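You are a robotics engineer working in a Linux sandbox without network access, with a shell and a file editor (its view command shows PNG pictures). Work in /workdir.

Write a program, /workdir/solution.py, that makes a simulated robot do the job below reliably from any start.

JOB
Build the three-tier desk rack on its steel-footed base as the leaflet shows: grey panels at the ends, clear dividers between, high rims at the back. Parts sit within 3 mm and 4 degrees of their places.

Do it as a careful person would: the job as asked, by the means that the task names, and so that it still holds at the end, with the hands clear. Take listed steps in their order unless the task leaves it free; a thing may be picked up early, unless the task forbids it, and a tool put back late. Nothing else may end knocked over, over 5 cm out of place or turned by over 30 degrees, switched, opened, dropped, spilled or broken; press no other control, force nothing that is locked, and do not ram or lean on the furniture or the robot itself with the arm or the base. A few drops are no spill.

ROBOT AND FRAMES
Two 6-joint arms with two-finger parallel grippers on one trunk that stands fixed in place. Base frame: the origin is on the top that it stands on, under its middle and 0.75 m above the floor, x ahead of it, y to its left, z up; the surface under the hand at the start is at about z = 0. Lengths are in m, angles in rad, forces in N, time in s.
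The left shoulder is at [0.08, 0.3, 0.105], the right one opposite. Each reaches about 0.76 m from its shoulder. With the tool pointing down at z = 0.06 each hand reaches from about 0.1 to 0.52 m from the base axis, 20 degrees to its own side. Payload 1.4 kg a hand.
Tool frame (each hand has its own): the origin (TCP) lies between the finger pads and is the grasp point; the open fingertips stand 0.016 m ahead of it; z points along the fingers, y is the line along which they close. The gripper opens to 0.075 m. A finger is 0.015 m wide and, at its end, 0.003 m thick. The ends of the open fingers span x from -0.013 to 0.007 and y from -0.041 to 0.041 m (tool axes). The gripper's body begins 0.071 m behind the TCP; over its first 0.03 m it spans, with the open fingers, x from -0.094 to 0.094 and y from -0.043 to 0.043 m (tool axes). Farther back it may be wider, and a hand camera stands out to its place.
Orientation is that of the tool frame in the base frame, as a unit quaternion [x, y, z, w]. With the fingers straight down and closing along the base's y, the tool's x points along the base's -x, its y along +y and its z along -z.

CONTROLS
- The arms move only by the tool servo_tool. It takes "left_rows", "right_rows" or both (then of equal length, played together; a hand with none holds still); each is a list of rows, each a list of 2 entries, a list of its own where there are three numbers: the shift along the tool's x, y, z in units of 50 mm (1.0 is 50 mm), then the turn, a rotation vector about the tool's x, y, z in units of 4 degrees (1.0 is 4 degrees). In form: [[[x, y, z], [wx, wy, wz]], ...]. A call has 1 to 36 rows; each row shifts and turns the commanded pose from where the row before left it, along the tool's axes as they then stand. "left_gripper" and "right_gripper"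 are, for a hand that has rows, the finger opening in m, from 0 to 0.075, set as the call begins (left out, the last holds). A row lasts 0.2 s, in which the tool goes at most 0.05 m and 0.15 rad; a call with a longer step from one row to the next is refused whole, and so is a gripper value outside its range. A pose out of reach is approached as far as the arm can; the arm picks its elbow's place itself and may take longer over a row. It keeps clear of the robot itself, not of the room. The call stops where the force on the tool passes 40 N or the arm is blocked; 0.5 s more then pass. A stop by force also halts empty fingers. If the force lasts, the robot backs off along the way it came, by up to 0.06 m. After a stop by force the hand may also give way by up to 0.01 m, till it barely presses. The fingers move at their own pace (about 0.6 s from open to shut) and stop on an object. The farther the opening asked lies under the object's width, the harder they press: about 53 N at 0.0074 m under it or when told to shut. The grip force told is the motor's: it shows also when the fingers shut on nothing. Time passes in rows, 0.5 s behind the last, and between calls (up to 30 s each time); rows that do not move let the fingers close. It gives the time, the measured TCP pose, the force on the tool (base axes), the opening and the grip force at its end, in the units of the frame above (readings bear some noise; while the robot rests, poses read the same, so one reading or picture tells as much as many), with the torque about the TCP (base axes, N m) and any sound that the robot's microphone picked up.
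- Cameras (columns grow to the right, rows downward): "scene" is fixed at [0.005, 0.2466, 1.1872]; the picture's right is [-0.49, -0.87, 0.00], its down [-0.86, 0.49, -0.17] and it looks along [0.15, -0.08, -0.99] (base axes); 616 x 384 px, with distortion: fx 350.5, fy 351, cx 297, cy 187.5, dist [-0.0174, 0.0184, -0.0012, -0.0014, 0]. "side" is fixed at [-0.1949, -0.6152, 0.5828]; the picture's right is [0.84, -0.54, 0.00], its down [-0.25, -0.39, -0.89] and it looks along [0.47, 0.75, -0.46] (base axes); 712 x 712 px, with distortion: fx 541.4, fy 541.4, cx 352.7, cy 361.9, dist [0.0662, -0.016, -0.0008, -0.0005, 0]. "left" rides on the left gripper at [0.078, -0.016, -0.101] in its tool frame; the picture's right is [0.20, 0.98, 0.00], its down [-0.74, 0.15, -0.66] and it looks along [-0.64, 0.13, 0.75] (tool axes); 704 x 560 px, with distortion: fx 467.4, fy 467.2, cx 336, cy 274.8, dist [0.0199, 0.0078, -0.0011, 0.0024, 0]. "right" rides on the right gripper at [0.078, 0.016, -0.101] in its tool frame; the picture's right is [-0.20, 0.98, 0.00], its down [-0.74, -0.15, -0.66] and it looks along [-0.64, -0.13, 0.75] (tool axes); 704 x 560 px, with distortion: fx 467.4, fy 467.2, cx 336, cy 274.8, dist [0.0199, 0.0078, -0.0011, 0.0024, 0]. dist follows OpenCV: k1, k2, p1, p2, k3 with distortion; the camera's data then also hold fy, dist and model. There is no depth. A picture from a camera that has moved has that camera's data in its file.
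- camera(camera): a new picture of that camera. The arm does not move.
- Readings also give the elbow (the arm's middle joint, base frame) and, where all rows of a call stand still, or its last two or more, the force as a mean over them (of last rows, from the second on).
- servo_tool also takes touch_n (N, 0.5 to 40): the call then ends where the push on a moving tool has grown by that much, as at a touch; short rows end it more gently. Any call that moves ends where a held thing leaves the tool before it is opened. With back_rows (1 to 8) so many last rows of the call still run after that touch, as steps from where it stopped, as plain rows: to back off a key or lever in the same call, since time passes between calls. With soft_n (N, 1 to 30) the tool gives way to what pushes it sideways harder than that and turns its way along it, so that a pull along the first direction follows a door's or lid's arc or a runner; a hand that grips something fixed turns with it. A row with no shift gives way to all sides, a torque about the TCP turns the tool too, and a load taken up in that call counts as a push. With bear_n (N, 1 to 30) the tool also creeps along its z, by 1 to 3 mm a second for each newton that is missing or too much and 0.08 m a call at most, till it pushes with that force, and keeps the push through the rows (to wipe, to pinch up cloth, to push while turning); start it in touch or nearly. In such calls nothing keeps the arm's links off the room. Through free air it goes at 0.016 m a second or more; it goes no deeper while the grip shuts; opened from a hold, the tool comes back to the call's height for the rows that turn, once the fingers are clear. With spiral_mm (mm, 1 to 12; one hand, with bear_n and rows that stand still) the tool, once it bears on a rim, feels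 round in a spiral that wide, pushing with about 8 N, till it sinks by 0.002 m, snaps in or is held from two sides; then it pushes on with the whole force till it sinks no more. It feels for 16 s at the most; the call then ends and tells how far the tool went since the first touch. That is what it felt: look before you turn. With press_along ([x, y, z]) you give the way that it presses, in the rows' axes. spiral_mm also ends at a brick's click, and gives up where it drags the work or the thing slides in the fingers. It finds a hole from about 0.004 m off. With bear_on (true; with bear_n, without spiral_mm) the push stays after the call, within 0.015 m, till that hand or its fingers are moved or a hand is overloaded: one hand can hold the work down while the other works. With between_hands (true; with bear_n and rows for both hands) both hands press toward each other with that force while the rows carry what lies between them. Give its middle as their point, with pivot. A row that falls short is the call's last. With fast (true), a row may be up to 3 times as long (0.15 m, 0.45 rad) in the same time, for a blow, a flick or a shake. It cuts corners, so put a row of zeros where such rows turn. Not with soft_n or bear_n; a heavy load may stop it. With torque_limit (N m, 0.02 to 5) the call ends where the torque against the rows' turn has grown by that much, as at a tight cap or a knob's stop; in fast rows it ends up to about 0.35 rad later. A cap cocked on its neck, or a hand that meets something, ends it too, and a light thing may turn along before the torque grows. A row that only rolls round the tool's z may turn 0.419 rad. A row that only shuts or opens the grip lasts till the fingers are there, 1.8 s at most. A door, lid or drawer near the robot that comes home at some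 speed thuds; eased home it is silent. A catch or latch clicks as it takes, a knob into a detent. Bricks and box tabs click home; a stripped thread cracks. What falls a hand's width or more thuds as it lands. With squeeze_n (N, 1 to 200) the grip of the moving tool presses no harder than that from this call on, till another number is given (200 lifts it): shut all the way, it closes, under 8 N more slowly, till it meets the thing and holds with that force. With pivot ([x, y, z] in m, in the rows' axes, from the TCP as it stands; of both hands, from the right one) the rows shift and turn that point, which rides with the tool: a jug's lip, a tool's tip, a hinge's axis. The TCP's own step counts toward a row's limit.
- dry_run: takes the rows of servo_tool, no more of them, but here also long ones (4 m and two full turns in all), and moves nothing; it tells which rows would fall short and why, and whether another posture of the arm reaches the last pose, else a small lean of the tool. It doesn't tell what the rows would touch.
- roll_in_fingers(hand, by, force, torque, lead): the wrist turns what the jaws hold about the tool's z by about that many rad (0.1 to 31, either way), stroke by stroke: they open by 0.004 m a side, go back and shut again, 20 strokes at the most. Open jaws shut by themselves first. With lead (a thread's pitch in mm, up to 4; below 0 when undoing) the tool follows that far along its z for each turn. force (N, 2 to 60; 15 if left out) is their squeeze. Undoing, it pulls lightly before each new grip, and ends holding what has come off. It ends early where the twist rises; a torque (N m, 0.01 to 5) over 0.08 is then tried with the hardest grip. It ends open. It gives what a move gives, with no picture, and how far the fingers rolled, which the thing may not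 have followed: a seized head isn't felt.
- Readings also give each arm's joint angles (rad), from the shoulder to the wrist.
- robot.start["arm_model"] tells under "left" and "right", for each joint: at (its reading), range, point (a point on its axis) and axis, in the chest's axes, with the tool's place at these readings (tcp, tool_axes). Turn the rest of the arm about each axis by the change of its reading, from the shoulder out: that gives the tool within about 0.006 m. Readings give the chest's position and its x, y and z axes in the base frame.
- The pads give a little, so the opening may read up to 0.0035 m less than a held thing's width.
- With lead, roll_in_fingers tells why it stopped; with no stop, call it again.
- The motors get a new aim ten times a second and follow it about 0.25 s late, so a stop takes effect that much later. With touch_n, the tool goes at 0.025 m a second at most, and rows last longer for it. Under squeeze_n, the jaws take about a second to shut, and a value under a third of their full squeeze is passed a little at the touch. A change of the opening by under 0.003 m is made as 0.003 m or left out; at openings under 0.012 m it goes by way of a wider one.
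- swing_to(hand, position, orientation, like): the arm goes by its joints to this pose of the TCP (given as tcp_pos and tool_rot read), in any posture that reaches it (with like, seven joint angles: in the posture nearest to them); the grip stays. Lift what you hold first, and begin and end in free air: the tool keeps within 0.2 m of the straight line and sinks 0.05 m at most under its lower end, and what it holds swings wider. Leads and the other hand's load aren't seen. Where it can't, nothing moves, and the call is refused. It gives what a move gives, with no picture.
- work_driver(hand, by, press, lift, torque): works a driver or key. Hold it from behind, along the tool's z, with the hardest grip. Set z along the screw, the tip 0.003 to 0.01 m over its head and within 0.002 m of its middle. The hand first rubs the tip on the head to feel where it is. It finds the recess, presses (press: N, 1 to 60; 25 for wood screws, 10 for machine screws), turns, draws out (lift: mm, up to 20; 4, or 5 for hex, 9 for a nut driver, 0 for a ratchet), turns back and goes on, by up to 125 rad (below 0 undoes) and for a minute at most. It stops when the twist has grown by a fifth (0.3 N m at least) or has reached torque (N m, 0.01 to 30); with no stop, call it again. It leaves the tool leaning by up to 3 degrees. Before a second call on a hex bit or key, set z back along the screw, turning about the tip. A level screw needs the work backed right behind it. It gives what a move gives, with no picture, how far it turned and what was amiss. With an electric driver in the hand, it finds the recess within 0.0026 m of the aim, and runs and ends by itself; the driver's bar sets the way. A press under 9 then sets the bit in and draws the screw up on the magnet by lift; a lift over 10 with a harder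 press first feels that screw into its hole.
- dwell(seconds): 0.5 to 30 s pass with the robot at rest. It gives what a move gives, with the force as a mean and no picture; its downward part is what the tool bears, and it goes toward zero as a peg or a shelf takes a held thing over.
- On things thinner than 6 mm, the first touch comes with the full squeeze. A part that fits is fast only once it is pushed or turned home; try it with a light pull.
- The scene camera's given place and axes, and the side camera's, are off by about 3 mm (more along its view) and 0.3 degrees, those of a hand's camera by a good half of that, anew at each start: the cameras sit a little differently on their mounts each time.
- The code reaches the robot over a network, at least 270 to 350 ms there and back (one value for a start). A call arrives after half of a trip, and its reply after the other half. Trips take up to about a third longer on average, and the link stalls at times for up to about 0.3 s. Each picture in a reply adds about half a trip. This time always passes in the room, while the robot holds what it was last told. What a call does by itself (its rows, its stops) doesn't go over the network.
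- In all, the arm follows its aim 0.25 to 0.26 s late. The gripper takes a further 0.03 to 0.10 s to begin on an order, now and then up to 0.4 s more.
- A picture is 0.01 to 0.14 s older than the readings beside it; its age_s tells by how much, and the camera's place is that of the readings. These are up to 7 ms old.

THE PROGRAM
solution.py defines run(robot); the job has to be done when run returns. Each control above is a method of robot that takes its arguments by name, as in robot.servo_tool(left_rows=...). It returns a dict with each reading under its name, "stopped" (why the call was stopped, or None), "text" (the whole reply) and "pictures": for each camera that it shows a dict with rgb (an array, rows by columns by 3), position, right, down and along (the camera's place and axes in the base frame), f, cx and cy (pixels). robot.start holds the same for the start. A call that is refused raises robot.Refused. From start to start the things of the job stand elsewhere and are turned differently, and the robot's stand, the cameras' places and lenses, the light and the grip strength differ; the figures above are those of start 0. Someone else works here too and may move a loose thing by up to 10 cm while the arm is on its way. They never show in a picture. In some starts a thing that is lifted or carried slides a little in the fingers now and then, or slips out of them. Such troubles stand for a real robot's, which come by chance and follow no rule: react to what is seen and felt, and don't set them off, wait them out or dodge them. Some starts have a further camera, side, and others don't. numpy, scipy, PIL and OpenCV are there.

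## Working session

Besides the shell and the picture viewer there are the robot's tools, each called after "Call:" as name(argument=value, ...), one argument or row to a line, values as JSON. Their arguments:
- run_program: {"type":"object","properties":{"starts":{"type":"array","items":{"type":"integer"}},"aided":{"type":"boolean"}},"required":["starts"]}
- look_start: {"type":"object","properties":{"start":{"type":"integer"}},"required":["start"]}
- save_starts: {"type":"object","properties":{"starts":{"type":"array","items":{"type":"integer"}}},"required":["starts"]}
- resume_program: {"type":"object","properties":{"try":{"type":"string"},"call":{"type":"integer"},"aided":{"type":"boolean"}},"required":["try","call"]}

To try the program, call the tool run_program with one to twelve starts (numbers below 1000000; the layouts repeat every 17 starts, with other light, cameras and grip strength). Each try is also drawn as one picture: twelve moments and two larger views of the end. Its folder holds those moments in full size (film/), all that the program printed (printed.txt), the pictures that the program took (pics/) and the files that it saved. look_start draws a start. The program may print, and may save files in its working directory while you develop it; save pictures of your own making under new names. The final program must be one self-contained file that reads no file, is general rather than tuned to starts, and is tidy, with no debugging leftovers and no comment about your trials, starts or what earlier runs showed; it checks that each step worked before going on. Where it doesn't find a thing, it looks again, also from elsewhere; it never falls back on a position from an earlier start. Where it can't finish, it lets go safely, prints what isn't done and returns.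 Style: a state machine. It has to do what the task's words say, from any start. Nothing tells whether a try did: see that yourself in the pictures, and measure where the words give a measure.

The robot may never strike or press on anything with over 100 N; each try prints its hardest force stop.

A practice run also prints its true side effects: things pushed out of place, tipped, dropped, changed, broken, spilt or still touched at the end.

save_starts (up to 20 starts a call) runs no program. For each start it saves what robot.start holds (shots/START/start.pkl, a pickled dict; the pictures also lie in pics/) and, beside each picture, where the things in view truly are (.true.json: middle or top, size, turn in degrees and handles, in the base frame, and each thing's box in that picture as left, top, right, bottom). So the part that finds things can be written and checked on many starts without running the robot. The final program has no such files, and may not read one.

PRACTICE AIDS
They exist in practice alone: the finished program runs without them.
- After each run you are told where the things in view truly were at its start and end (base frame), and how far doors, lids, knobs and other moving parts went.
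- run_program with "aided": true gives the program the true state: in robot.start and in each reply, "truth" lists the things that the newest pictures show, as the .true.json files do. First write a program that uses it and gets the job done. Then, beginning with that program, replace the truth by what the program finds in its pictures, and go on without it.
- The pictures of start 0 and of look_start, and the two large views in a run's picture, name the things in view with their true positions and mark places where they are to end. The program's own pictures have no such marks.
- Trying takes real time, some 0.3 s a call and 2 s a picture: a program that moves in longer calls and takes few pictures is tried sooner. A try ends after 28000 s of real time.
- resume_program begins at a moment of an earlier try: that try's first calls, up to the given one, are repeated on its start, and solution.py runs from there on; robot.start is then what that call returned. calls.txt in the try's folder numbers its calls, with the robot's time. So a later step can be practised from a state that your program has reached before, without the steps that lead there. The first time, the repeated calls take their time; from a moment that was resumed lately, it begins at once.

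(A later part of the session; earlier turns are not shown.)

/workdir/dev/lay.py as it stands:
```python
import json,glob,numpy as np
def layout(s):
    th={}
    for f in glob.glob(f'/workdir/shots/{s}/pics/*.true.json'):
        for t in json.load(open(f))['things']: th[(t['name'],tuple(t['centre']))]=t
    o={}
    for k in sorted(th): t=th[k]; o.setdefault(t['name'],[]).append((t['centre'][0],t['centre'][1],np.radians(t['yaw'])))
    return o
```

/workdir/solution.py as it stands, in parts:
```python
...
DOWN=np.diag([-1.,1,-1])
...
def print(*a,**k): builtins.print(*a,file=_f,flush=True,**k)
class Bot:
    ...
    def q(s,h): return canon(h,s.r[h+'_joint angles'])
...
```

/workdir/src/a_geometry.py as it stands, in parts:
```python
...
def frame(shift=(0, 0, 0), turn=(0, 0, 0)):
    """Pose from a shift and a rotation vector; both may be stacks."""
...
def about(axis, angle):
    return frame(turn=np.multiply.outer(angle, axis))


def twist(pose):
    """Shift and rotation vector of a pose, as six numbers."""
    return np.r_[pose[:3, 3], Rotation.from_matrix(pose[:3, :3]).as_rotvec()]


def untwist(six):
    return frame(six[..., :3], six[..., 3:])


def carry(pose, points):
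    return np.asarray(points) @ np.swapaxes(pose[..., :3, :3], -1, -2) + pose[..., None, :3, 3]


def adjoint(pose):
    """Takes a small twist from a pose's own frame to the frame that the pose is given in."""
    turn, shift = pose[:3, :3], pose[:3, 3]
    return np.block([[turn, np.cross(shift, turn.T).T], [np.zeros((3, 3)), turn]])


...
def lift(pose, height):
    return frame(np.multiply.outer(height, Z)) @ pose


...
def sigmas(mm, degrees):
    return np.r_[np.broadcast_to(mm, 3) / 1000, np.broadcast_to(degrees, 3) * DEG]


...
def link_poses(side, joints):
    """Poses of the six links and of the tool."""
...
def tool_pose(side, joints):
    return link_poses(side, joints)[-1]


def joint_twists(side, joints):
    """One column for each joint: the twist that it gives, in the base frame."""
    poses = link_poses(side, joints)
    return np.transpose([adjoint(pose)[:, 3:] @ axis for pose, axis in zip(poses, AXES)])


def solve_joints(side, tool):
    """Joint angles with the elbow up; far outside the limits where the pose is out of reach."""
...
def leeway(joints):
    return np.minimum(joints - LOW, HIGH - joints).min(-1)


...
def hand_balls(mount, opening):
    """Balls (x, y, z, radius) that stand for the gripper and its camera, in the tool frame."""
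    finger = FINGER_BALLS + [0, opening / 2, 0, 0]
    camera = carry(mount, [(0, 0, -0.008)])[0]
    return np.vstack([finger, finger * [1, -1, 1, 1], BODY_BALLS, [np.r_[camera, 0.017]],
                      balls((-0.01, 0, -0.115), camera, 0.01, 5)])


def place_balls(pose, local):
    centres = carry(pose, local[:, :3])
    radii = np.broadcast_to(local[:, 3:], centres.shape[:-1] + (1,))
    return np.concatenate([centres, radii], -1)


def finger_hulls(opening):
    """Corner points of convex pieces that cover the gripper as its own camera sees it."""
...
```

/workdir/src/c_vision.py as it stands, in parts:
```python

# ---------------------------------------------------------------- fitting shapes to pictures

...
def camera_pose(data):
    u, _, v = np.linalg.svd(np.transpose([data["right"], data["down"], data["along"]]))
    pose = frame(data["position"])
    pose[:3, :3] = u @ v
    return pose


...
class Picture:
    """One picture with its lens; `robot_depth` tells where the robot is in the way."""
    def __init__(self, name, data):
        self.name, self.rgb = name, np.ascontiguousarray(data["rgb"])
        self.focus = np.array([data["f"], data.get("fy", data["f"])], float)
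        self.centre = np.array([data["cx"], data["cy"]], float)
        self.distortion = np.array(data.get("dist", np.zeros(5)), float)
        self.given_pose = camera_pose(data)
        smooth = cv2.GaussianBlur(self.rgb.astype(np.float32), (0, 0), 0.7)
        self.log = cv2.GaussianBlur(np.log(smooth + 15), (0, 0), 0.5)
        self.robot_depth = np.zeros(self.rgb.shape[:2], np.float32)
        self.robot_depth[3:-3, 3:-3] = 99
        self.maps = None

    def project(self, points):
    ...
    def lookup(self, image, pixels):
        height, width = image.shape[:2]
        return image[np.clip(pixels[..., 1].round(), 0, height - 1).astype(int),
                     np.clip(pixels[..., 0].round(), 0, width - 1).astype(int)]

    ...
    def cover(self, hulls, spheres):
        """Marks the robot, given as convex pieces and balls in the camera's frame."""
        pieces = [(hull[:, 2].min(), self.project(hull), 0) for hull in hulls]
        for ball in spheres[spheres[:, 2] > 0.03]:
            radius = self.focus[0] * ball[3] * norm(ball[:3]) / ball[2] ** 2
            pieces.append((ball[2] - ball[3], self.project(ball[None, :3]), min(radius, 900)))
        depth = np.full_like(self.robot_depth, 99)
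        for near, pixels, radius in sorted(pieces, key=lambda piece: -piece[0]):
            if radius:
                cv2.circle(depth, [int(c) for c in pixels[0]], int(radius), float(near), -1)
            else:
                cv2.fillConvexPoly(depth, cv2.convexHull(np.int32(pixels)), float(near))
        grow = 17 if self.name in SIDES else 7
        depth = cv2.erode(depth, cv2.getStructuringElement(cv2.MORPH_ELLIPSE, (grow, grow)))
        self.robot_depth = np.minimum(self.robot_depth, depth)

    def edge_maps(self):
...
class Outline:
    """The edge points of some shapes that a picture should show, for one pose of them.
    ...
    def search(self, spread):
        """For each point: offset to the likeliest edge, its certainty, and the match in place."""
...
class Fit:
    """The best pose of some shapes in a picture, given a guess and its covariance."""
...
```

```bash
cd /workdir/src; python - <<'E'
s=open('c_vision.py').read()
s=s.replace("""        self.robot_depth = np.zeros(self.rgb.shape[:2], np.float32)
        self.robot_depth[3:-3, 3:-3] = 99
        self.maps = None
""","""        self.robot_depth, self.maps = None, None
""")
s=s.replace("depth = np.full_like(self.robot_depth, 99)","depth = np.full(self.rgb.shape[:2], 99, np.float32)")
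s=s.replace("""        self.robot_depth = np.minimum(self.robot_depth, depth)
""","""        self.robot_depth = np.pad(depth[3:-3, 3:-3], 3)
""")
open('c_vision.py','w').write(s)
E
cat > d_world.py <<'E'


# ---------------------------------------------------------------- what is believed

class Trouble(Exception):
    """A step did not go as planned."""


class Thing:
    """Something with a pose relative to a parent: another thing, an arm or (None) the room."""

    def __init__(self, world, name, shape, pose, sigma, parent=None):
        self.world, self.name, self.shape = world, name, shape
        self.slot = world.enlist(self, 6)
        self.put(pose, sigma, parent)

    def put(self, pose, sigma, parent=None):
        self.pose, self.parent = pose, parent
        self.world.reset(self.slot, sigma)

    def loosen(self, sigma):
        self.world.covariance[self.slot, self.slot] += np.diag(sigma ** 2)

    def nudge(self, change):
        self.pose = self.pose @ untwist(change)

    def where(self):
        return self.parent.where() @ self.pose if self.parent else self.pose

    def sensitivity(self):
        """The twist of this thing in the base frame for a change of the filter's state."""
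        rates = self.parent.sensitivity() if self.parent else np.zeros((6, self.world.size))
        rates[:, self.slot] = adjoint(self.where())
        return rates

    def family(self):
        return [self] + [member for thing in self.world.things if thing.parent is self
                         for member in thing.family()]


class World:
    """The Kalman filter over all things, cameras and arms."""

    def __init__(self, robot):
        self.robot, self.rng = robot, np.random.default_rng(0)
        self.covariance, self.size, self.members, self.things = np.zeros((0, 0)), 0, [], []
        self.arms = {side: Arm(self, side) for side in SIDES}
        self.cameras, self.lenses = {}, {}
        for name, data in robot.start["pictures"].items():
            arm = self.arms.get(name)
            pose, sigma = ((arm.mount, sigmas([1.5, 1.5, 2], 0.2)) if arm else
                           (camera_pose(data), sigmas([3, 3, 8], 0.35)))
            self.cameras[name] = Thing(self, name, None, pose, sigma, arm)
            self.lenses[name] = Picture(name, data)

    def enlist(self, member, count):
        self.covariance = np.pad(self.covariance, (0, count))
        self.members.append(member)
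        self.size += count
        return slice(self.size - count, self.size)

    def reset(self, slot, sigma):
        self.covariance[slot, :] = self.covariance[:, slot] = 0
        self.covariance[slot, slot] = np.diag(sigma ** 2)

    def add(self, *arguments):
        self.things.append(Thing(self, *arguments))
        return self.things[-1]

    def picture(self, name):
        picture = Picture(name, self.robot.camera(camera=name)["pictures"][name])
        if name in self.arms:
            arm = self.arms[name]
            arm.moved_to(solve_joints(name, picture.given_pose @ inv(arm.mount)))
        self.cover(picture, self.cameras[name].where())
        return picture

    def cover(self, picture, eye):
        hulls, spheres = [], [POLE_BALLS]
        for side, arm in self.arms.items():
            if side == picture.name:
                back, mirror = inv(self.cameras[side].pose), [1, 1 if side == "left" else -1, 1]
                hulls = [carry(back, hull * mirror) for hull in finger_hulls(arm.width)]
            else:
                spheres.append(arm.balls(arm.joints()))
        picture.cover(hulls, place_balls(inv(eye), np.vstack(spheres)))

    def staging(self, eye, things):
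        """For an Outline of some things: their shapes, the first one's pose, all other shapes."""
        at = things[0].where()
        parts = [(thing.shape, inv(at) @ thing.where()) for thing in things]
        screens = [(other.shape, inv(eye) @ other.where())
                   for other in self.things if other not in things]
        return parts, inv(eye) @ at, screens

    def fit(self, picture, things, slack=None):
        """Fits things, as one rigid body with the first, to a picture."""
        camera, lead = self.cameras[picture.name], things[0]
        parts, guess, screens = self.staging(camera.where(), things)
        rates = adjoint(inv(lead.where())) @ (lead.sensitivity() - camera.sensitivity())
        ray = inv(guess)[:3, 3]
        noise = np.diag(sigmas(0.2 + 0.5 * norm(ray), 0.15) ** 2) * len(things)
        noise[:3, :3] += np.outer(ray, ray) * 0.003 ** 2
        if slack is not None:
            noise += np.diag(slack ** 2)
        covariance = rates @ self.covariance @ rates.T + noise
        fit = Fit(picture, parts, guess, covariance, screens, self.rng)
        fit.rates = rates
        return fit

    def accept(self, fit):
        gain = self.covariance @ fit.rates.T @ fit.prior
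        change = gain @ twist(inv(fit.guess) @ fit.pose)
        self.covariance -= gain @ (inv(fit.prior) - inv(fit.prior + fit.information)) @ gain.T
        self.covariance = (self.covariance + self.covariance.T) / 2
        for member in self.members:
            member.nudge(change[member.slot])

    def see(self, picture, things, least=0.45):
        fit = self.fit(picture, things)
        found = fit.score > least and fit.support > 20
        if found:
            self.accept(fit)
        return found

    def doubt(self, thing, other):
        """Standard deviations of a thing's pose relative to another."""
        rates = adjoint(inv(thing.where())) @ (thing.sensitivity() - other.sensitivity())
        return np.sqrt(np.diag(rates @ self.covariance @ rates.T))
E
cat > e_arm.py <<'E'


# ---------------------------------------------------------------- moving one arm

PLAY = np.array([0.007, 0.013, 0.0155, 0.0135, 0.011, 0.0105])
STIFFNESS = np.array([80, 80, 80, 20, 10, 10])
LINK_MASSES = [(1, 1.2, (0, 0, 0.13)), (2, 1.0, (-0.04, 0, 0.12)), (3, 0.45, (0.02, 0, -0.04)),
               (4, 0.4, (0, 0, -0.02)), (6, 0.6, (-0.035, 0, -0.085))]
WEIGHTS = {PANEL: (0.06, (0, 0, 0)), SHELF: (0.2, (0, 0.005, 0.02))}
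OFFSET_SIGMA = np.array([1, 1, 1.5, 1.5, 1.5, 2.5]) * DEG
SAG_SIGMA = np.array([0.01, 0.1, 0.2, 1, 1, 1]) * DEG
SLACK_SIGMA = np.array([0.25, 0.3, 0.3, 0.35, 0.35, 0.35]) * DEG


class Arm:
    """One arm. Its true joint angles are the read ones plus an offset, a sag under weight and
    a slack that changes as it moves; the read ones trail the aim by the friction's play."""

    def __init__(self, world, side):
        self.world, self.side, start = world, side, world.robot.start
        self.slot, self.errors = world.enlist(self, 18), np.zeros(18)
        world.reset(self.slot, np.r_[OFFSET_SIGMA, SAG_SIGMA, SLACK_SIGMA])
        tool = frame(start[f"{side}_tcp_pos"],
                     Rotation.from_quat(start[f"{side}_tool_rot"]).as_rotvec())
        self.mount = inv(tool) @ camera_pose(start["pictures"][side])
        self.read = solve_joints(side, tool)
        self.width, self.opening = start[f"{side}_width"], start[f"{side}_width"]
        self.aim, self.adrift, self.load = self.read.copy(), True, None
        self.play, self.bias, self.way = PLAY.copy(), np.zeros(6), np.zeros(6)

    def torques(self, joints, masses):
        poses, torque = link_poses(self.side, joints), np.zeros(6)
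        for link, mass, centre in masses:
            point = carry(poses[link], [centre])[0]
            for j in range(min(link + 1, 6)):
                moment = np.cross(point - poses[j][:3, 3], -9.8 * mass * Z)
                torque[j] += moment @ poses[j][:3, :3] @ AXES[j]
        return torque

    def payload(self):
        if self.load is None or self.load.shape not in WEIGHTS:
            return []
        mass, centre = WEIGHTS[self.load.shape]
        return [(6, mass, carry(self.load.pose, [centre])[0])]

    def error_terms(self, joints):
        sag = np.diag(self.torques(joints, LINK_MASSES + self.payload()))
        return np.c_[np.eye(6), sag, np.eye(6)]

    def joints(self):
        return self.read + self.error_terms(self.read) @ self.errors

    def where(self):
        return tool_pose(self.side, self.joints())

    def sensitivity(self):
        rates = np.zeros((6, self.world.size))
        rates[:, self.slot] = joint_twists(self.side, self.joints()) @ self.error_terms(self.read)
        return rates

    def nudge(self, change):
        self.errors += change

    def balls(self, joints, opening=None):
        hand = hand_balls(self.mount, self.width if opening is None else opening)
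        return np.concatenate([place_balls(pose, local) for pose, local in
                               zip(link_poses(self.side, joints), LINK_BALLS + [hand])], -2)

    def moved_to(self, read):
        """Takes a new reading; the farther the arm went, the less is known of its slack."""
        step = abs(read - self.read)
        kept = np.exp(-np.minimum(step, 0.02) * 10 - norm(step) * 2)
        slack, covariance = slice(self.slot.start + 12, self.slot.stop), self.world.covariance
        covariance[slack, :] *= kept[:, None]
        covariance[:, slack] *= kept
        covariance[slack, slack] += np.diag((1 - kept ** 2) * SLACK_SIGMA ** 2)
        self.errors[12:] *= kept
        self.read = read

    def take(self, reply):
        for side, arm in self.world.arms.items():
            angles = np.array(reply[f"{side}_joint angles"])[[0, 1, 3, 4, 5, 6]]
            if arm is self:
                arm.moved_to((angles - [0, 0, 0, 0, np.pi / 2, 0]) * READ_SIGN[side])
            arm.width = reply[f"{side}_width"]
        if reply["stopped"] or "out of reach" in reply["text"]:
            self.aim, self.adrift = self.read.copy(), True
            raise Trouble(f"the {self.side} arm stopped: {reply['stopped'] or 'out of reach'}")

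    def send(self, aims, rest=1):
        """Plays joint aims as rows of the tool, and some still rows after them."""
        rows, last = [], tool_pose(self.side, self.aim)
        for aim in aims:
            aim = np.clip(aim, LOW + 0.012, HIGH - 0.012)
            step = twist(inv(last) @ tool_pose(self.side, aim))
            count = int(max(norm(step[:3]) / 0.045, norm(step[3:]) / 0.14)) + 1
            for pose in tool_pose(self.side, np.linspace(self.aim, aim, count + 1)[1:]):
                step, last = twist(inv(last) @ pose), pose
                rows.append([(step[:3] / 0.05).tolist(), (step[3:] / (4 * DEG)).tolist()])
            self.aim = aim
        rows += [[[0, 0, 0], [0, 0, 0]]] * rest
        for i in range(0, len(rows), 36):
            self.take(self.world.robot.servo_tool(**{f"{self.side}_rows": rows[i:i + 36],
                                                     f"{self.side}_gripper": self.opening}))

    def anchor(self):
        """Makes the robot's commanded pose known again."""
        pose = tool_pose(self.side, self.aim)
        self.adrift, self.way, self.bias = False, np.zeros(6), np.zeros(6)
        try:
            self.take(self.world.robot.swing_to(
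                hand=self.side, position=pose[:3, 3].tolist(),
                orientation=Rotation.from_matrix(pose[:3, :3]).as_quat().tolist()))
        except self.world.robot.Refused:
            self.adrift = True

    def follow(self, path, rest=1, learn=True):
        """Moves through true joint angles, taking up the play wherever a joint turns back."""
        aims, last, way = [], self.read, self.way
        for joints in path:
            wanted = joints - self.error_terms(joints) @ self.errors
            moves = abs(wanted - last) > 0.0012
            self.way = np.where(moves, np.sign(wanted - last), self.way)
            last = np.where(moves, wanted, last)
            droop = self.torques(joints, self.payload()) / STIFFNESS
            aims.append(wanted - droop + self.bias + self.way * self.play)
        small = norm(wanted - self.read) < 0.1
        self.send(aims, rest)
        if learn:
            miss = np.clip(wanted - self.read, -0.03, 0.03) * (0.9 if small else 0.5)
            share = 0.5 * (small & (way * self.way < 0))
            self.play = np.clip(self.play + share * miss * self.way, 0.004, 0.025)
            self.bias = np.clip(self.bias + (1 - share) * miss, -0.06, 0.06)

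    def line(self, goal, step=0.01):
        """Joint angles along the straight way from where the tool is to a pose."""
        start = self.where()
        change = twist(inv(start) @ goal)
        count = int(max(norm(change[:3]), 0.25 * norm(change[3:])) / step) + 1
        path = solve_joints(self.side, start @ untwist(np.outer(np.arange(1, count + 1) / count, change)))
        if leeway(path).min() < -0.05:
            raise Trouble(f"the {self.side} arm cannot reach")
        return path

    def settle(self, goal, within=0.001, tries=4, step=0.01):
        """Goes straight to a pose, and corrects till the readings agree."""
        for _ in range(tries):
            self.follow(self.line(goal, step))
            miss = twist(inv(self.where()) @ goal)
            if max(norm(miss[:3]), 0.12 * norm(miss[3:])) < within:
                break

    def set_fingers(self, opening, rows=3):
        self.opening = opening
        self.send([], rows)
E
cat > f_plan.py <<'E'


# ---------------------------------------------------------------- keeping clear

MARGIN = 0.025
JOINT_COST = np.array([1.5, 1.5, 1.2, 0.8, 0.8, 0.6])
LOAD_BALLS = {
    PANEL: np.vstack([balls((0, -0.042, z), (0, 0.042, z), 0.005, 7) for z in (-0.045, 0, 0.045)]
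                     + [balls((0, y, -0.03), (0, y, 0.03), 0.005, 5) for y in (-0.042, 0.042)]),
    SHELF: np.vstack([balls((-0.138, y, z), (0.138, y, z), 0.014, 12) for y, z in
                      ((-0.04, 0.013), (0, 0.013), (0.04, 0.013), (0.04, 0.037))]),
}
LOAD_BALLS[BASE] = LOAD_BALLS[SHELF]
FOOT_PLATE = np.array([[(-0.037, -0.102, 0), (0.037, 0.102, 0.006)]])


def ball_gaps(first, second):
    apart = norm(first[..., :, None, :3] - second[..., None, :, :3], axis=-1)
    return (apart - first[..., :, None, 3] - second[..., None, :, 3]).min((-1, -2))


def box_gaps(spheres, solids):
    """Least gap between each set of balls and solids, given as (boxes, pose)."""
    gap = np.ones(spheres.shape[:-2])
    centres, radii = np.float32(spheres[..., :3]), np.float32(spheres[..., 3])
    for boxes, pose in solids:
        local = carry(np.float32(inv(pose)), centres)
        for low, high in np.float32(boxes):
            out = np.maximum(np.maximum(low - local, local - high), 0)
            gap = np.minimum(gap, (np.sqrt(np.einsum("...i,...i", out, out)) - radii).min(-1))
    return gap


def solids_of(things):
    return [(thing.shape.boxes, thing.where()) for thing in things]


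def clearance(arm, joints, solids, opening=None, load=None, others=POLE_BALLS):
    """Least gap from an arm and its load, (shape, pose in the hand), to anything else."""
    spheres = arm.balls(joints, opening)
    trunk, count = spheres[..., :8, :], sum(len(link) for link in LINK_BALLS)
    hand = spheres[..., count - 6:, :]
    if load:
        held = place_balls(tool_pose(arm.side, joints) @ load[1], LOAD_BALLS[load[0]])
        hand, spheres = np.concatenate([hand, held], -2), np.concatenate([spheres, held], -2)
    free = spheres[..., 3:, :]
    return np.min([box_gaps(free, solids), (hand[..., 2] - hand[..., 3]).min(-1),
                   ball_gaps(hand[..., ::2, :], trunk), ball_gaps(free[..., ::3, :], others)], 0)


def present_clearance(arm):
    """A function that gives an arm's clearance among things as they stand now."""
    world = arm.world
    carried = arm.load.family() if arm.load else []
    solids = solids_of([thing for thing in world.things if thing not in carried])
    other = next(a for a in world.arms.values() if a is not arm)
    theirs = other.balls(other.joints())
    others = np.vstack([POLE_BALLS[:5], theirs[:20], theirs[20::4] + [0, 0, 0, 0.008]])
    load = (arm.load.shape, arm.load.pose) if arm.load else None
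    opening = max(arm.width, arm.opening)
    return lambda joints: clearance(arm, joints, solids, opening, load, others)


def route(arm, goal):
    """Corners of a clear way through joint space, from a roadmap that is checked as needed."""
    gaps, rng, start = present_clearance(arm), arm.world.rng, arm.joints()
    ends = np.array([start, goal])
    end_gaps, end_points = gaps(ends), tool_pose(arm.side, ends)[:, :3, 3]

    def passable(a, b, margin):
        joints = np.linspace(a, b, int(norm((b - a) * JOINT_COST) / 0.05) + 3)
        away = norm(tool_pose(arm.side, joints)[:, None, :3, 3] - end_points, axis=-1)
        return (gaps(joints) > np.minimum(margin, (end_gaps - 0.003 + 0.2 * away).min(1))).all()

    if passable(start, goal, MARGIN):
        return ends
    for spread, margin in ((0.3, MARGIN), (0.55, MARGIN), (0.55, 0.6 * MARGIN)):
        share = np.clip(rng.uniform(-0.3, 1.3, (500, 1)), 0, 1)
        nodes = start + (goal - start) * share + rng.normal(0, spread, (500, 6)) * rng.random((500, 1))
        nodes = nodes[(leeway(nodes) > 0.08) & (nodes[:, 1] > -0.75)]
        nodes = np.vstack([ends, nodes[gaps(nodes) > margin][:120]])
        cost = norm((nodes[:, None] - nodes) * JOINT_COST, axis=-1) + 0.15
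        cost[0, 1] = cost[1, 0] = np.inf
        checked = set()
        for _ in range(150):
            total, before = dijkstra(np.where(np.isinf(cost), 0, cost), indices=0,
                                     return_predecessors=True)
            if np.isinf(total[1]):
                break
            chain = [1]
            while chain[0] != 0:
                chain.insert(0, before[chain[0]])
            for i, j in zip(chain, chain[1:]):
                if (i, j) not in checked and not passable(nodes[i], nodes[j], margin):
                    cost[i, j] = cost[j, i] = np.inf
                    break
                checked.add((i, j))
            else:
                return nodes[chain]
    raise Trouble(f"no clear way for the {arm.side} arm")


def travel(arm, goal):
    """Moves an arm to true joint angles by a clear way, easing in and out."""
    if arm.adrift:
        arm.anchor()
    corners, path = route(arm, goal), []
    for a, b in zip(corners, corners[1:]):
        count = int(abs((b - a) * JOINT_COST).max() / (0.1 if arm.load else 0.14)) + 2
        share = np.arange(1, count + 1)[:, None] / count
        path += list(a + (b - a) * (share - 0.11 * np.sin(2 * np.pi * share)))
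    arm.follow(path, rest=2)


# ---------------------------------------------------------------- where to look from

def corners_of(thing):
    low, high = thing.shape.boxes[:, 0].min(0), thing.shape.boxes[:, 1].max(0)
    return np.array(list(itertools.product(*zip(low, high))))


def blur_of(world, picture, eye, thing):
    """How far off a thing's corners might still be after a picture from that pose."""
    outline = Outline(picture, *world.staging(eye, [thing]))
    jacobian = outline.jacobian()
    covariance = inv(jacobian.T * outline.weight @ jacobian / 4 + np.diag(sigmas(4, 3) ** -2.0))
    rates = [adjoint(frame(-corner))[:3] for corner in corners_of(thing)]
    return np.sqrt(np.mean([np.trace(rate @ covariance @ rate.T) for rate in rates]))


def viewpoint(arm, things, avoid=None, count=6000):
    """Joint angles from which an arm's camera measures the things best, and their cost."""
    world, rng = arm.world, arm.world.rng
    points = np.vstack([carry(thing.where(), corners_of(thing)) for thing in things])
    aside = frame(turn=np.c_[rng.uniform(0.1, 0.35, count), rng.uniform(-0.2, 0.2, count),
                             np.zeros(count)])
    eyes = (frame(points.mean(0)) @ about(Z, rng.uniform(-np.pi, np.pi, count))
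            @ about(X, -rng.uniform(110, 175, count) * DEG) @ about(Z, rng.normal(np.pi, 0.7, count))
            @ frame(-np.outer(rng.uniform(0.22, 0.6, count), Z)) @ inv(aside))
    joints = solve_joints(arm.side, eyes @ inv(arm.mount))
    lens, now = world.lenses[arm.side], arm.joints()
    world.cover(lens, world.cameras[arm.side].where())
    good = np.flatnonzero((leeway(joints) > 0.1) & (joints[:, 1] > -0.75) & (joints[:, 2] > 0.6))
    seen = carry(inv(eyes[good]), points)
    inside = (lens.lookup(lens.robot_depth, lens.project(seen)) > 0.15).mean(1)
    effort = norm((joints[good] - now) * JOINT_COST, axis=1)
    good = good[np.argsort(seen[..., 2].mean(1) - inside + 0.05 * effort)[:200]]
    good = good[present_clearance(arm)(joints[good]) > MARGIN + 0.01]
    if avoid is not None:
        good = good[ball_gaps(arm.balls(joints[good])[:, ::2], avoid) > 2 * MARGIN]
    best = None, np.inf
    for i in good[:16]:
        world.cover(lens, eyes[i])
        cost = np.mean([blur_of(world, lens, eyes[i], thing) for thing in things])
        cost *= 1 + 0.1 * norm((joints[i] - now) * JOINT_COST)
        best = min(best, (joints[i], cost), key=lambda item: item[1])
    return best
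E
cat > ../dev/dbg.py <<'E'


# ======================== development only
import pickle, time, os, builtins
np.set_printoptions(precision=4, suppress=True, linewidth=200)
_log = open("log.txt", "w") if os.path.basename(os.getcwd()) not in ("dev", "workdir") else None
_t0 = time.time()
def log(*a): builtins.print(*a, file=_log, flush=True)
def mmdeg(v): return "[%s | %s]" % (" ".join("%5.1f" % x for x in v[:3] * 1000), " ".join("%5.2f" % x for x in v[3:] / DEG))
class Spy:
    def __init__(s, robot): s.robot, s.start, s.Refused, s.n, s.rec, s.truth, s.time = robot, robot.start, robot.Refused, 0, [], robot.start.get("truth"), 0
    def __getattr__(s, name):
        def call(**k):
            s.n += 1
            r = getattr(s.robot, name)(**k); s.last = r
            if r.get("truth"): s.truth = r["truth"]
            s.time = r.get("time_s", s.time)
            s.rec.append((name, k, {a: b for a, b in r.items() if a not in ("pictures",)}))
            extra = [l for l in r["text"].split("\n") if name != "camera" and not l.startswith(("time_s", "left_", "right_", "chest", "left joints", "right joints"))]
            if extra: log("   #%d %s |" % (s.n, name), *extra)
            return r
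        return call
    def dump(s): pickle.dump(s.rec, open("rec.pkl", "wb"))
def draw(world, picture, tag):
    eye = world.cameras[picture.name].where()
    im = (np.clip(picture.rgb[:, :, ::-1] / 200., 0, 1) ** .6 * 255).astype(np.uint8)
    im[picture.robot_depth < 9] = im[picture.robot_depth < 9] * [1, .8, .8]
    for thing in world.things:
        o = Outline(picture, *world.staging(eye, [thing]))
        if len(o.points):
            for u, k in zip(o.pixels, o.search(1)[2]): cv2.circle(im, tuple(int(x) for x in u * 16), 9, (0, 255, 0) if k > .4 else (0, 0, 255), -1, cv2.LINE_AA, 4)
    if picture.name in SIDES: im = np.ascontiguousarray(im[::-1, ::-1])
    cv2.putText(im, "%d %s" % (world.robot.n, tag), (5, 18), 0, .6, (0, 255, 255), 2)
    os.makedirs("ov", exist_ok=True); cv2.imwrite("ov/%03d_%s.jpg" % (world.robot.n, picture.name), im, [1, 88])
_fit = World.fit
def fit_logged(self, picture, things, *a, **k):
    t = time.time(); f = _fit(self, picture, things, *a, **k)
    log("   #%d fit %-5s %-10s x%d score %.2f sup %4.0f/%4.0f d %s %.1fs" % (self.robot.n, picture.name, things[0].name, len(things), f.score, f.support, f.expected, mmdeg(twist(inv(f.guess) @ f.pose)), time.time() - t))
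    return f
World.fit = fit_logged
_follow = Arm.follow
def follow_logged(self, path, *a, **k):
    _follow(self, path, *a, **k)
    T = tool_pose(self.side, path[-1]); W = self.where(); e = twist(inv(T) @ W); e = np.r_[T[:3, :3] @ e[:3], T[:3, :3] @ e[3:]]
    r = self.world.robot.last
    log("   #%d t%.0f %s n%d at %s miss %s dq %s F %s w %.4f" % (self.world.robot.n, self.world.robot.time, self.side[0], len(path), W[:3, 3].round(4), mmdeg(e), ((self.joints() - path[-1]) * 1000).round().astype(int), r[self.side + "_contact_force"], self.width))
Arm.follow = follow_logged
def from_truth(world, truth):
    def pose(t, z): return frame([*t["centre"][:2], z], Z * t["yaw"] * DEG)
    by = lambda n: [t for t in truth if n in t["name"]]
    s = sigmas([1, 1, .3], [.1, .1, .6])
    base = world.add("base", BASE, pose(by("base")[0], FOOT / 1000), sigmas([1, 1, 1], [.1, .1, .6]))
    shelves = [world.add("shelf%d" % i, SHELF, pose(t, 0), s) for i, t in enumerate(by("shelf"))]
    world.add("leaflet", LEAFLET, pose(by("leaflet")[0], 0), sigmas([3, 3, 2], [.5, .5, .6]))
    c = np.mean([t["centre"] for t in by("grey")], 0)
    holder = world.add("holder", HOLDER, frame([c[0], c[1], 0], -Z * np.pi / 2), s)
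    panels = [world.add("panel%d" % i, PANEL, p, sigmas([.7, .7, .3], [.4, .8, .4]), holder) for i, p in enumerate(HOLDER_PLACES)]
    return base, shelves, holder, panels
E
cat > ../dev/build.sh <<'E'
#!/bin/sh
# build.sh extra files...  -> solution.py
cd /workdir; cat src/[a-z]_*.py "$@" > solution.py; python -c "import ast;ast.parse(open('/workdir/solution.py').read())"
E
chmod +x ../dev/build.sh
cat > ../dev/e5.py <<'E'
def look(world, side, groups, tag):
    p = world.picture(side)
    for g in groups: world.see(p, g)
    draw(world, p, tag); return p
def tr(spy, name): log("   truth", [(t["centre"], t["yaw"], t["tilt"]) for t in spy.truth if name in t["name"]])
def run(robot):
    spy = Spy(robot); world = World(spy); base, shelves, holder, panels = from_truth(world, spy.truth)
    L, R = world.arms["left"], world.arms["right"]
    try:
        R.opening = 0.026
        R.anchor(); R.set_fingers(0.026)
        for g in (holder.family(), [base], holder.family(), [base]):
            t = time.time(); q, c = viewpoint(R, g[:1] if len(g) == 1 else g[1::2]); log("view", q, c, time.time() - t)
            travel(R, q); look(world, "right", [g, [base] if len(g) > 1 else holder.family()], "view"); log("errors", R.errors / DEG)
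        for k, (panel, slot, pitch) in enumerate(((panels[0], 2, 0.), (panels[1], 1, 0.3), (panels[2], 0, 0.0))):
            log("=== panel", k)
            grip = frame([0, 0, 0.049 - 0.024], Z * np.pi / 2) @ about(Y, -pitch) @ DOWN
            travel(R, solve_joints("right", lift(panel.where() @ grip, 0.065)))
            look(world, "right", [holder.family(), [panel]], "over")
            R.settle(lift(panel.where() @ grip, 0.046), 0.0015)
            look(world, "right", [holder.family(), [panel]], "close")
            R.settle(panel.where() @ grip, 0.0015)
            look(world, "right", [holder.family(), [panel]], "down")
            log("rel", mmdeg(twist(inv(panel.where() @ grip) @ R.where())))
            R.set_fingers(0, 5); log("width", R.width)
            held = inv(R.where()) @ panel.where(); e = twist(grip @ held); log("held", mmdeg(e)); e[[0, 4, 5]] = 0
            panel.put(inv(grip) @ untwist(e), sigmas([.3, 1.5, 1.5], [1, .4, .4]), R); R.load = panel
            look(world, "right", [[panel]], "shut")
            R.follow(R.line(lift(R.where(), 0.03), 0.005), learn=False); look(world, "right", [[panel]], "lifted")
            R.follow(R.line(lift(R.where(), 0.03), 0.01), learn=False)
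            place = frame([SLOTS[2 - slot if False else slot] / 1000, 0, 0.0277 + 0.049])
            flips = [place, place @ about(Z, np.pi)]
            place = max(flips, key=lambda p: leeway(solve_joints("right", lift(base.where() @ p @ grip, 0.03))))
            goal = lambda h: lift(base.where() @ place, h) @ inv(panel.pose)
            travel(R, solve_joints("right", goal(0.035)))
            for h in (0.035, 0.012, 0.004, 0.004):
                R.settle(goal(h), 0.0007)
                look(world, "right", [[base], [panel]], "hover %.3f" % h); tr(spy, "panel" if k != 1 else "divider")
                log("off", mmdeg(twist(inv(base.where() @ place) @ panel.where())), "doubt", mmdeg(world.doubt(panel, base)), "in hand", mmdeg(twist(grip @ panel.pose)))
            for h in (-0.004, -0.012, -0.02, -0.028, -0.036):
                R.follow(R.line(goal(h), 0.004), learn=False); panel.loosen(sigmas([0, .5, .5], [.5, 0, 0]))
                look(world, "right", [[base], [panel]], "push %.3f" % h); tr(spy, "panel" if k != 1 else "divider")
                log("off", mmdeg(twist(inv(base.where() @ place) @ panel.where())))
            R.follow([R.joints()], learn=False); R.set_fingers(0.026)
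            panel.put(inv(base.where()) @ panel.where(), sigmas(1, 1.5), base); R.load = None
            look(world, "right", [[base], [panel]], "open"); tr(spy, "panel" if k != 1 else "divider")
            R.follow(R.line(lift(R.where(), 0.06), 0.01), learn=False)
            look(world, "right", [[base], [panel]], "away"); log("placed", mmdeg(twist(inv(place) @ panel.pose)))
            log("errors", R.errors / DEG, "play", R.play, "bias", R.bias, "mount", mmdeg(twist(inv(R.mount) @ world.cameras["right"].pose)))
        spy.camera(camera="side")
    finally:
        spy.dump(); log("real", time.time() - _t0)
E
cd ..; dev/build.sh dev/dbg.py dev/e5.py; cd dev; python - <<'E'
exec(open('../solution.py').read())
from lay import layout
for s in (9,14,5,12):
    o=layout(s);x,y,a=o['rack base'][0];B=frame([x,y,.008],Z*a);g=o['grey end panel'];H=frame([g[0][0],np.mean([t[1] for t in g]),0],-Z*np.pi/2)
    for k,slot,pitch in((0,2,0),(1,1,.3),(2,0,0)):
        grip = frame([0, 0, 0.049 - 0.024], Z * np.pi / 2) @ about(Y, -pitch) @ DOWN
        print(s,k,leeway(solve_joints('right',lift(H@HOLDER_PLACES[k]@grip,.065))).round(2),[leeway(solve_joints('right',lift(B@frame([SLOTS[slot]/1000,0,.077],Z*f)@grip,.035))).round(2) for f in (0,np.pi)])
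E
```

```text
9 0 0.14 [np.float64(0.14), np.float64(-0.74)]
9 1 0.39 [np.float64(0.33), np.float64(-0.31)]
9 2 0.13 [np.float64(0.01), np.float64(0.0)]
14 0 0.14 [np.float64(0.13), np.float64(-0.86)]
14 1 0.39 [np.float64(0.35), np.float64(-0.45)]
14 2 0.13 [np.float64(-0.11), np.float64(-0.15)]
5 0 0.13 [np.float64(-9.57), np.float64(-9.55)]
5 1 0.39 [np.float64(-0.08), np.float64(0.2)]
5 2 0.14 [np.float64(0.09), np.float64(0.14)]
12 0 0.13 [np.float64(-9.55), np.float64(-9.56)]
12 1 0.39 [np.float64(0.1), np.float64(0.03)]
12 2 0.14 [np.float64(0.14), np.float64(0.14)]
```

```bash
cd /workdir/dev; sed -i 's/(panels\[2\], 0, 0.0)/(panels[2], 0, 0.45)/' e5.py; cat > fake.py <<'E'
# kinematic stand-in for the robot: catches Python errors and planning failures without the simulator
import pickle,sys,os,json,glob
os.chdir('/workdir/dev')
exec(open('/workdir/solution.py').read())
class F:
    Refused=type('Refused',(Exception,),{})
    def __init__(s,n):
        s.start=pickle.load(open(f'/workdir/shots/{n}/start.pkl','rb'));th={}
        for f in glob.glob(f'/workdir/shots/{n}/pics/*.true.json'):
            for t in json.load(open(f))['things']: th[(t['name'],tuple(t['centre']))]=t
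        s.start['truth']=list(th.values());s.r=dict(s.start,text='');s.rows=0
        s.T={h:frame(s.start[h+'_tcp_pos'],Rotation.from_quat(s.start[h+'_tool_rot']).as_rotvec()) for h in SIDES}
        s.m={h:inv(s.T[h])@camera_pose(s.start['pictures'][h]) for h in SIDES};s.q={h:solve_joints(h,s.T[h]) for h in SIDES}
    def step(s,h):
        c=solve_joints(h,s.T[h]);assert leeway(c)>0,c
        s.q[h]=np.clip(s.q[h],c-PLAY,c+PLAY);q=s.q[h]*READ_SIGN[h];s.r[h+'_joint angles']=[q[0],q[1],0,q[2],q[3],q[4]+np.pi/2,q[5]]
    def servo_tool(s,**k):
        for h in SIDES:
            for a,b in k.get(h+'_rows',[]):
                assert norm(a)<=1 and norm(b)*4*DEG<=.15
                s.T[h]=s.T[h]@frame(np.array(a)*.05,np.array(b)*4*DEG);s.step(h);s.rows+=1;s.r['time_s']+=.2
            if h+'_gripper' in k: s.r[h+'_width']=max(k[h+'_gripper'],.0057)
        s.r['time_s']+=1;return dict(s.r)
    def swing_to(s,hand,position,orientation): s.T[hand]=frame(position,Rotation.from_quat(orientation).as_rotvec());s.step(hand);return dict(s.r)
    def dry_run(s,**k): return dict(text='',stopped=None)
    def camera(s,camera):
        d=dict(s.start['pictures'][camera]);d['rgb']=d['rgb']*0
        if camera in SIDES: T=tool_pose(camera,s.q[camera])@s.m[camera];d.update(position=T[:3,3],right=T[:3,0],down=T[:3,1],along=T[:3,2])
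        return dict(pictures={camera:d},text='',stopped=None)
if __name__=='__main__':
    draw=lambda *a:None
    run(F(sys.argv[1]))
E
cd ..; dev/build.sh dev/dbg.py dev/e5.py; time python dev/fake.py 9 2>&1 | grep -v ' fit ' | cut -c1-200 | tail -70
```

```text
   #57 servo_tool | 
   #57 t80 r n22 at [ 0.27   -0.0855  0.1456] miss [  0.4   0.3   1.0 |  0.16 -0.20 -0.01] dq [ 0 -2 -2 -1 -1  0] F [0.6, 0.2, 0.5] w 0.0057
   #58 servo_tool | 
   #58 t81 r n1 at [ 0.2699 -0.0856  0.1451] miss [  0.3   0.2   0.5 |  0.09 -0.12 -0.01] dq [ 0 -1 -1 -1 -1  0] F [0.6, 0.2, 0.5] w 0.0057
   truth [([0.293, -0.409, 0.055], -90.0, 0), ([0.293, -0.541, 0.055], -90.0, 0)]
off [ -0.2   0.4  35.5 |  0.12  0.09 -0.01] doubt [  9.9   9.4  10.7 |  2.37  2.40  2.74] in hand [ -0.0   0.1   0.2 |  0.03 -0.00  0.00]
   #60 servo_tool | 
   #60 t83 r n3 at [ 0.2696 -0.0859  0.1217] miss [  0.0  -0.1   0.2 | -0.01 -0.03 -0.01] dq [ 0  0  0  0 -1  0] F [0.6, 0.2, 0.5] w 0.0057
   truth [([0.293, -0.409, 0.055], -90.0, 0), ([0.293, -0.541, 0.055], -90.0, 0)]
off [  0.1   0.0  12.2 |  0.03 -0.01 -0.01] doubt [ 10.3   9.7  10.7 |  2.37  2.40  2.74] in hand [ -0.0   0.1   0.2 |  0.03 -0.00  0.00]
   #62 servo_tool | 
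   #62 t85 r n1 at [ 0.2696 -0.0859  0.1135] miss [  0.1  -0.1  -0.0 | -0.03 -0.01 -0.01] dq [ 0  0  0  0 -1  0] F [0.6, 0.2, 0.5] w 0.0057
   truth [([0.293, -0.409, 0.055], -90.0, 0), ([0.293, -0.541, 0.055], -90.0, 0)]
off [  0.1   0.1   4.0 |  0.01 -0.03 -0.01] doubt [ 10.4   9.8  10.7 |  2.37  2.40  2.74] in hand [ -0.0   0.1   0.2 |  0.03 -0.00  0.00]
   #64 servo_tool | 
   #64 t86 r n1 at [ 0.2696 -0.0859  0.1135] miss [  0.1  -0.1  -0.0 | -0.03 -0.02 -0.01] dq [ 0  0  0  0 -1  0] F [0.6, 0.2, 0.5] w 0.0057
   truth [([0.293, -0.409, 0.055], -90.0, 0), ([0.293, -0.541, 0.055], -90.0, 0)]
off [  0.1   0.1   4.0 |  0.02 -0.03 -0.01] doubt [ 10.4   9.8  10.7 |  2.37  2.40  2.74] in hand [ -0.0   0.1   0.2 |  0.03 -0.00  0.00]
   #66 servo_tool | 
   #66 t88 r n2 at [ 0.2696 -0.0859  0.1056] miss [  0.1  -0.1   0.0 | -0.02 -0.03 -0.01] dq [ 0  0  0  0 -1  0] F [0.6, 0.2, 0.5] w 0.0057
   truth [([0.293, -0.409, 0.055], -90.0, 0), ([0.293, -0.541, 0.055], -90.0, 0)]
off [  0.1   0.1  -4.0 |  0.03 -0.02 -0.01]
   #68 servo_tool | 
   #68 t89 r n3 at [ 0.2696 -0.0859  0.0976] miss [  0.1  -0.1   0.0 | -0.02 -0.03 -0.01] dq [ 0  0  0  0 -1  0] F [0.6, 0.2, 0.5] w 0.0057
   truth [([0.293, -0.409, 0.055], -90.0, 0), ([0.293, -0.541, 0.055], -90.0, 0)]
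off [  0.1   0.1 -12.0 |  0.03 -0.02 -0.01]
   #70 servo_tool | 
   #70 t91 r n3 at [ 0.2696 -0.0859  0.0896] miss [  0.1  -0.1   0.0 | -0.02 -0.03 -0.01] dq [ 0  0  0  0 -1  0] F [0.6, 0.2, 0.5] w 0.0057
   truth [([0.293, -0.409, 0.055], -90.0, 0), ([0.293, -0.541, 0.055], -90.0, 0)]
off [  0.1   0.1 -20.0 |  0.03 -0.02 -0.01]
   #72 servo_tool | 
   #72 t93 r n3 at [ 0.2696 -0.0859  0.0816] miss [  0.1  -0.1   0.0 | -0.02 -0.03 -0.01] dq [ 0  0  0  0 -1  0] F [0.6, 0.2, 0.5] w 0.0057
   truth [([0.293, -0.409, 0.055], -90.0, 0), ([0.293, -0.541, 0.055], -90.0, 0)]
off [  0.1   0.1 -28.0 |  0.03 -0.02 -0.01]
   #74 servo_tool | 
   #74 t95 r n3 at [ 0.2696 -0.0859  0.0736] miss [  0.1  -0.1   0.0 | -0.02 -0.03 -0.01] dq [ 0  0  0  0 -1  0] F [0.6, 0.2, 0.5] w 0.0057
   truth [([0.293, -0.409, 0.055], -90.0, 0), ([0.293, -0.541, 0.055], -90.0, 0)]
off [  0.1   0.1 -36.0 |  0.03 -0.02 -0.01]
   #76 servo_tool | 
   #76 t96 r n1 at [ 0.2696 -0.0859  0.0735] miss [ -0.0  -0.0  -0.0 | -0.00  0.00 -0.00] dq [0 0 0 0 0 0] F [0.6, 0.2, 0.5] w 0.0057
   #77 servo_tool | 
   truth [([0.293, -0.409, 0.055], -90.0, 0), ([0.293, -0.541, 0.055], -90.0, 0)]
   #79 servo_tool | 
   #79 t100 r n6 at [ 0.2692 -0.0863  0.1326] miss [ -0.4  -0.4  -0.9 | -0.16  0.16 -0.00] dq [0 1 2 1 0 0] F [0.6, 0.2, 0.5] w 0.0260
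placed [  0.1   0.1 -36.0 |  0.02 -0.02 -0.01]
errors [0. 0. 0. 0. 0. 0. 0. 0. 0. 0. 0. 0. 0. 0. 0. 0. 0. 0.] play [0.007  0.013  0.0155 0.0135 0.011  0.0105] bias [-0.      0.0019  0.002   0.0006  0.0018  0.    ] mount [ -0.0  -0.0   0.0 | -0.00 
=== panel 2
   #81 servo_tool | 
   #81 t105 r n19 at [ 0.2928 -0.4524  0.1439] miss [ -0.2   0.6  -1.1 |  0.23  0.15  0.04] dq [0 2 2 1 2 0] F [0.6, 0.2, 0.5] w 0.0260
   #83 servo_tool | 
   #83 t107 r n2 at [ 0.2929 -0.4527  0.1254] miss [ -0.1   0.3  -0.6 |  0.12  0.07  0.02] dq [0 1 1 0 1 0] F [0.6, 0.2, 0.5] w 0.0260
   #85 servo_tool | 
   #85 t109 r n5 at [ 0.2929 -0.4528  0.0797] miss [ -0.1   0.2  -0.3 |  0.06  0.04  0.01] dq [0 0 0 0 0 0] F [0.6, 0.2, 0.5] w 0.0260
rel [  0.2   0.2   0.2 | -0.06  0.04  0.02]
   #87 servo_tool | 
width 0.0057
held [  0.2   0.1   0.3 |  0.04 -0.06 -0.01]
   #89 servo_tool | 
   #89 t114 r n7 at [ 0.2936 -0.4533  0.1108] miss [  0.7  -0.5   1.1 | -0.18 -0.23 -0.00] dq [ 0 -2 -2 -1  0  0] F [0.6, 0.2, 0.5] w 0.0057
   #91 servo_tool | 
   #91 t116 r n3 at [ 0.2941 -0.4538  0.1423] miss [  0.6  -0.4   1.5 | -0.22 -0.29  0.00] dq [ 0 -3 -2 -2  0  0] F [0.6, 0.2, 0.5] w 0.0057
real 63.80599355697632
Traceback (most recent call last):
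  File "/workdir/dev/fake.py", line 32, in <module>
    run(F(sys.argv[1]))
    ~~~^^^^^^^^^^^^^^^^
  File "<string>", line 1034, in run
  File "<string>", line 891, in travel
  File "<string>", line 884, in route
Trouble: no clear way for the right arm
real	1m4.490s
user	1m1.807s
sys	0m2.794s
```

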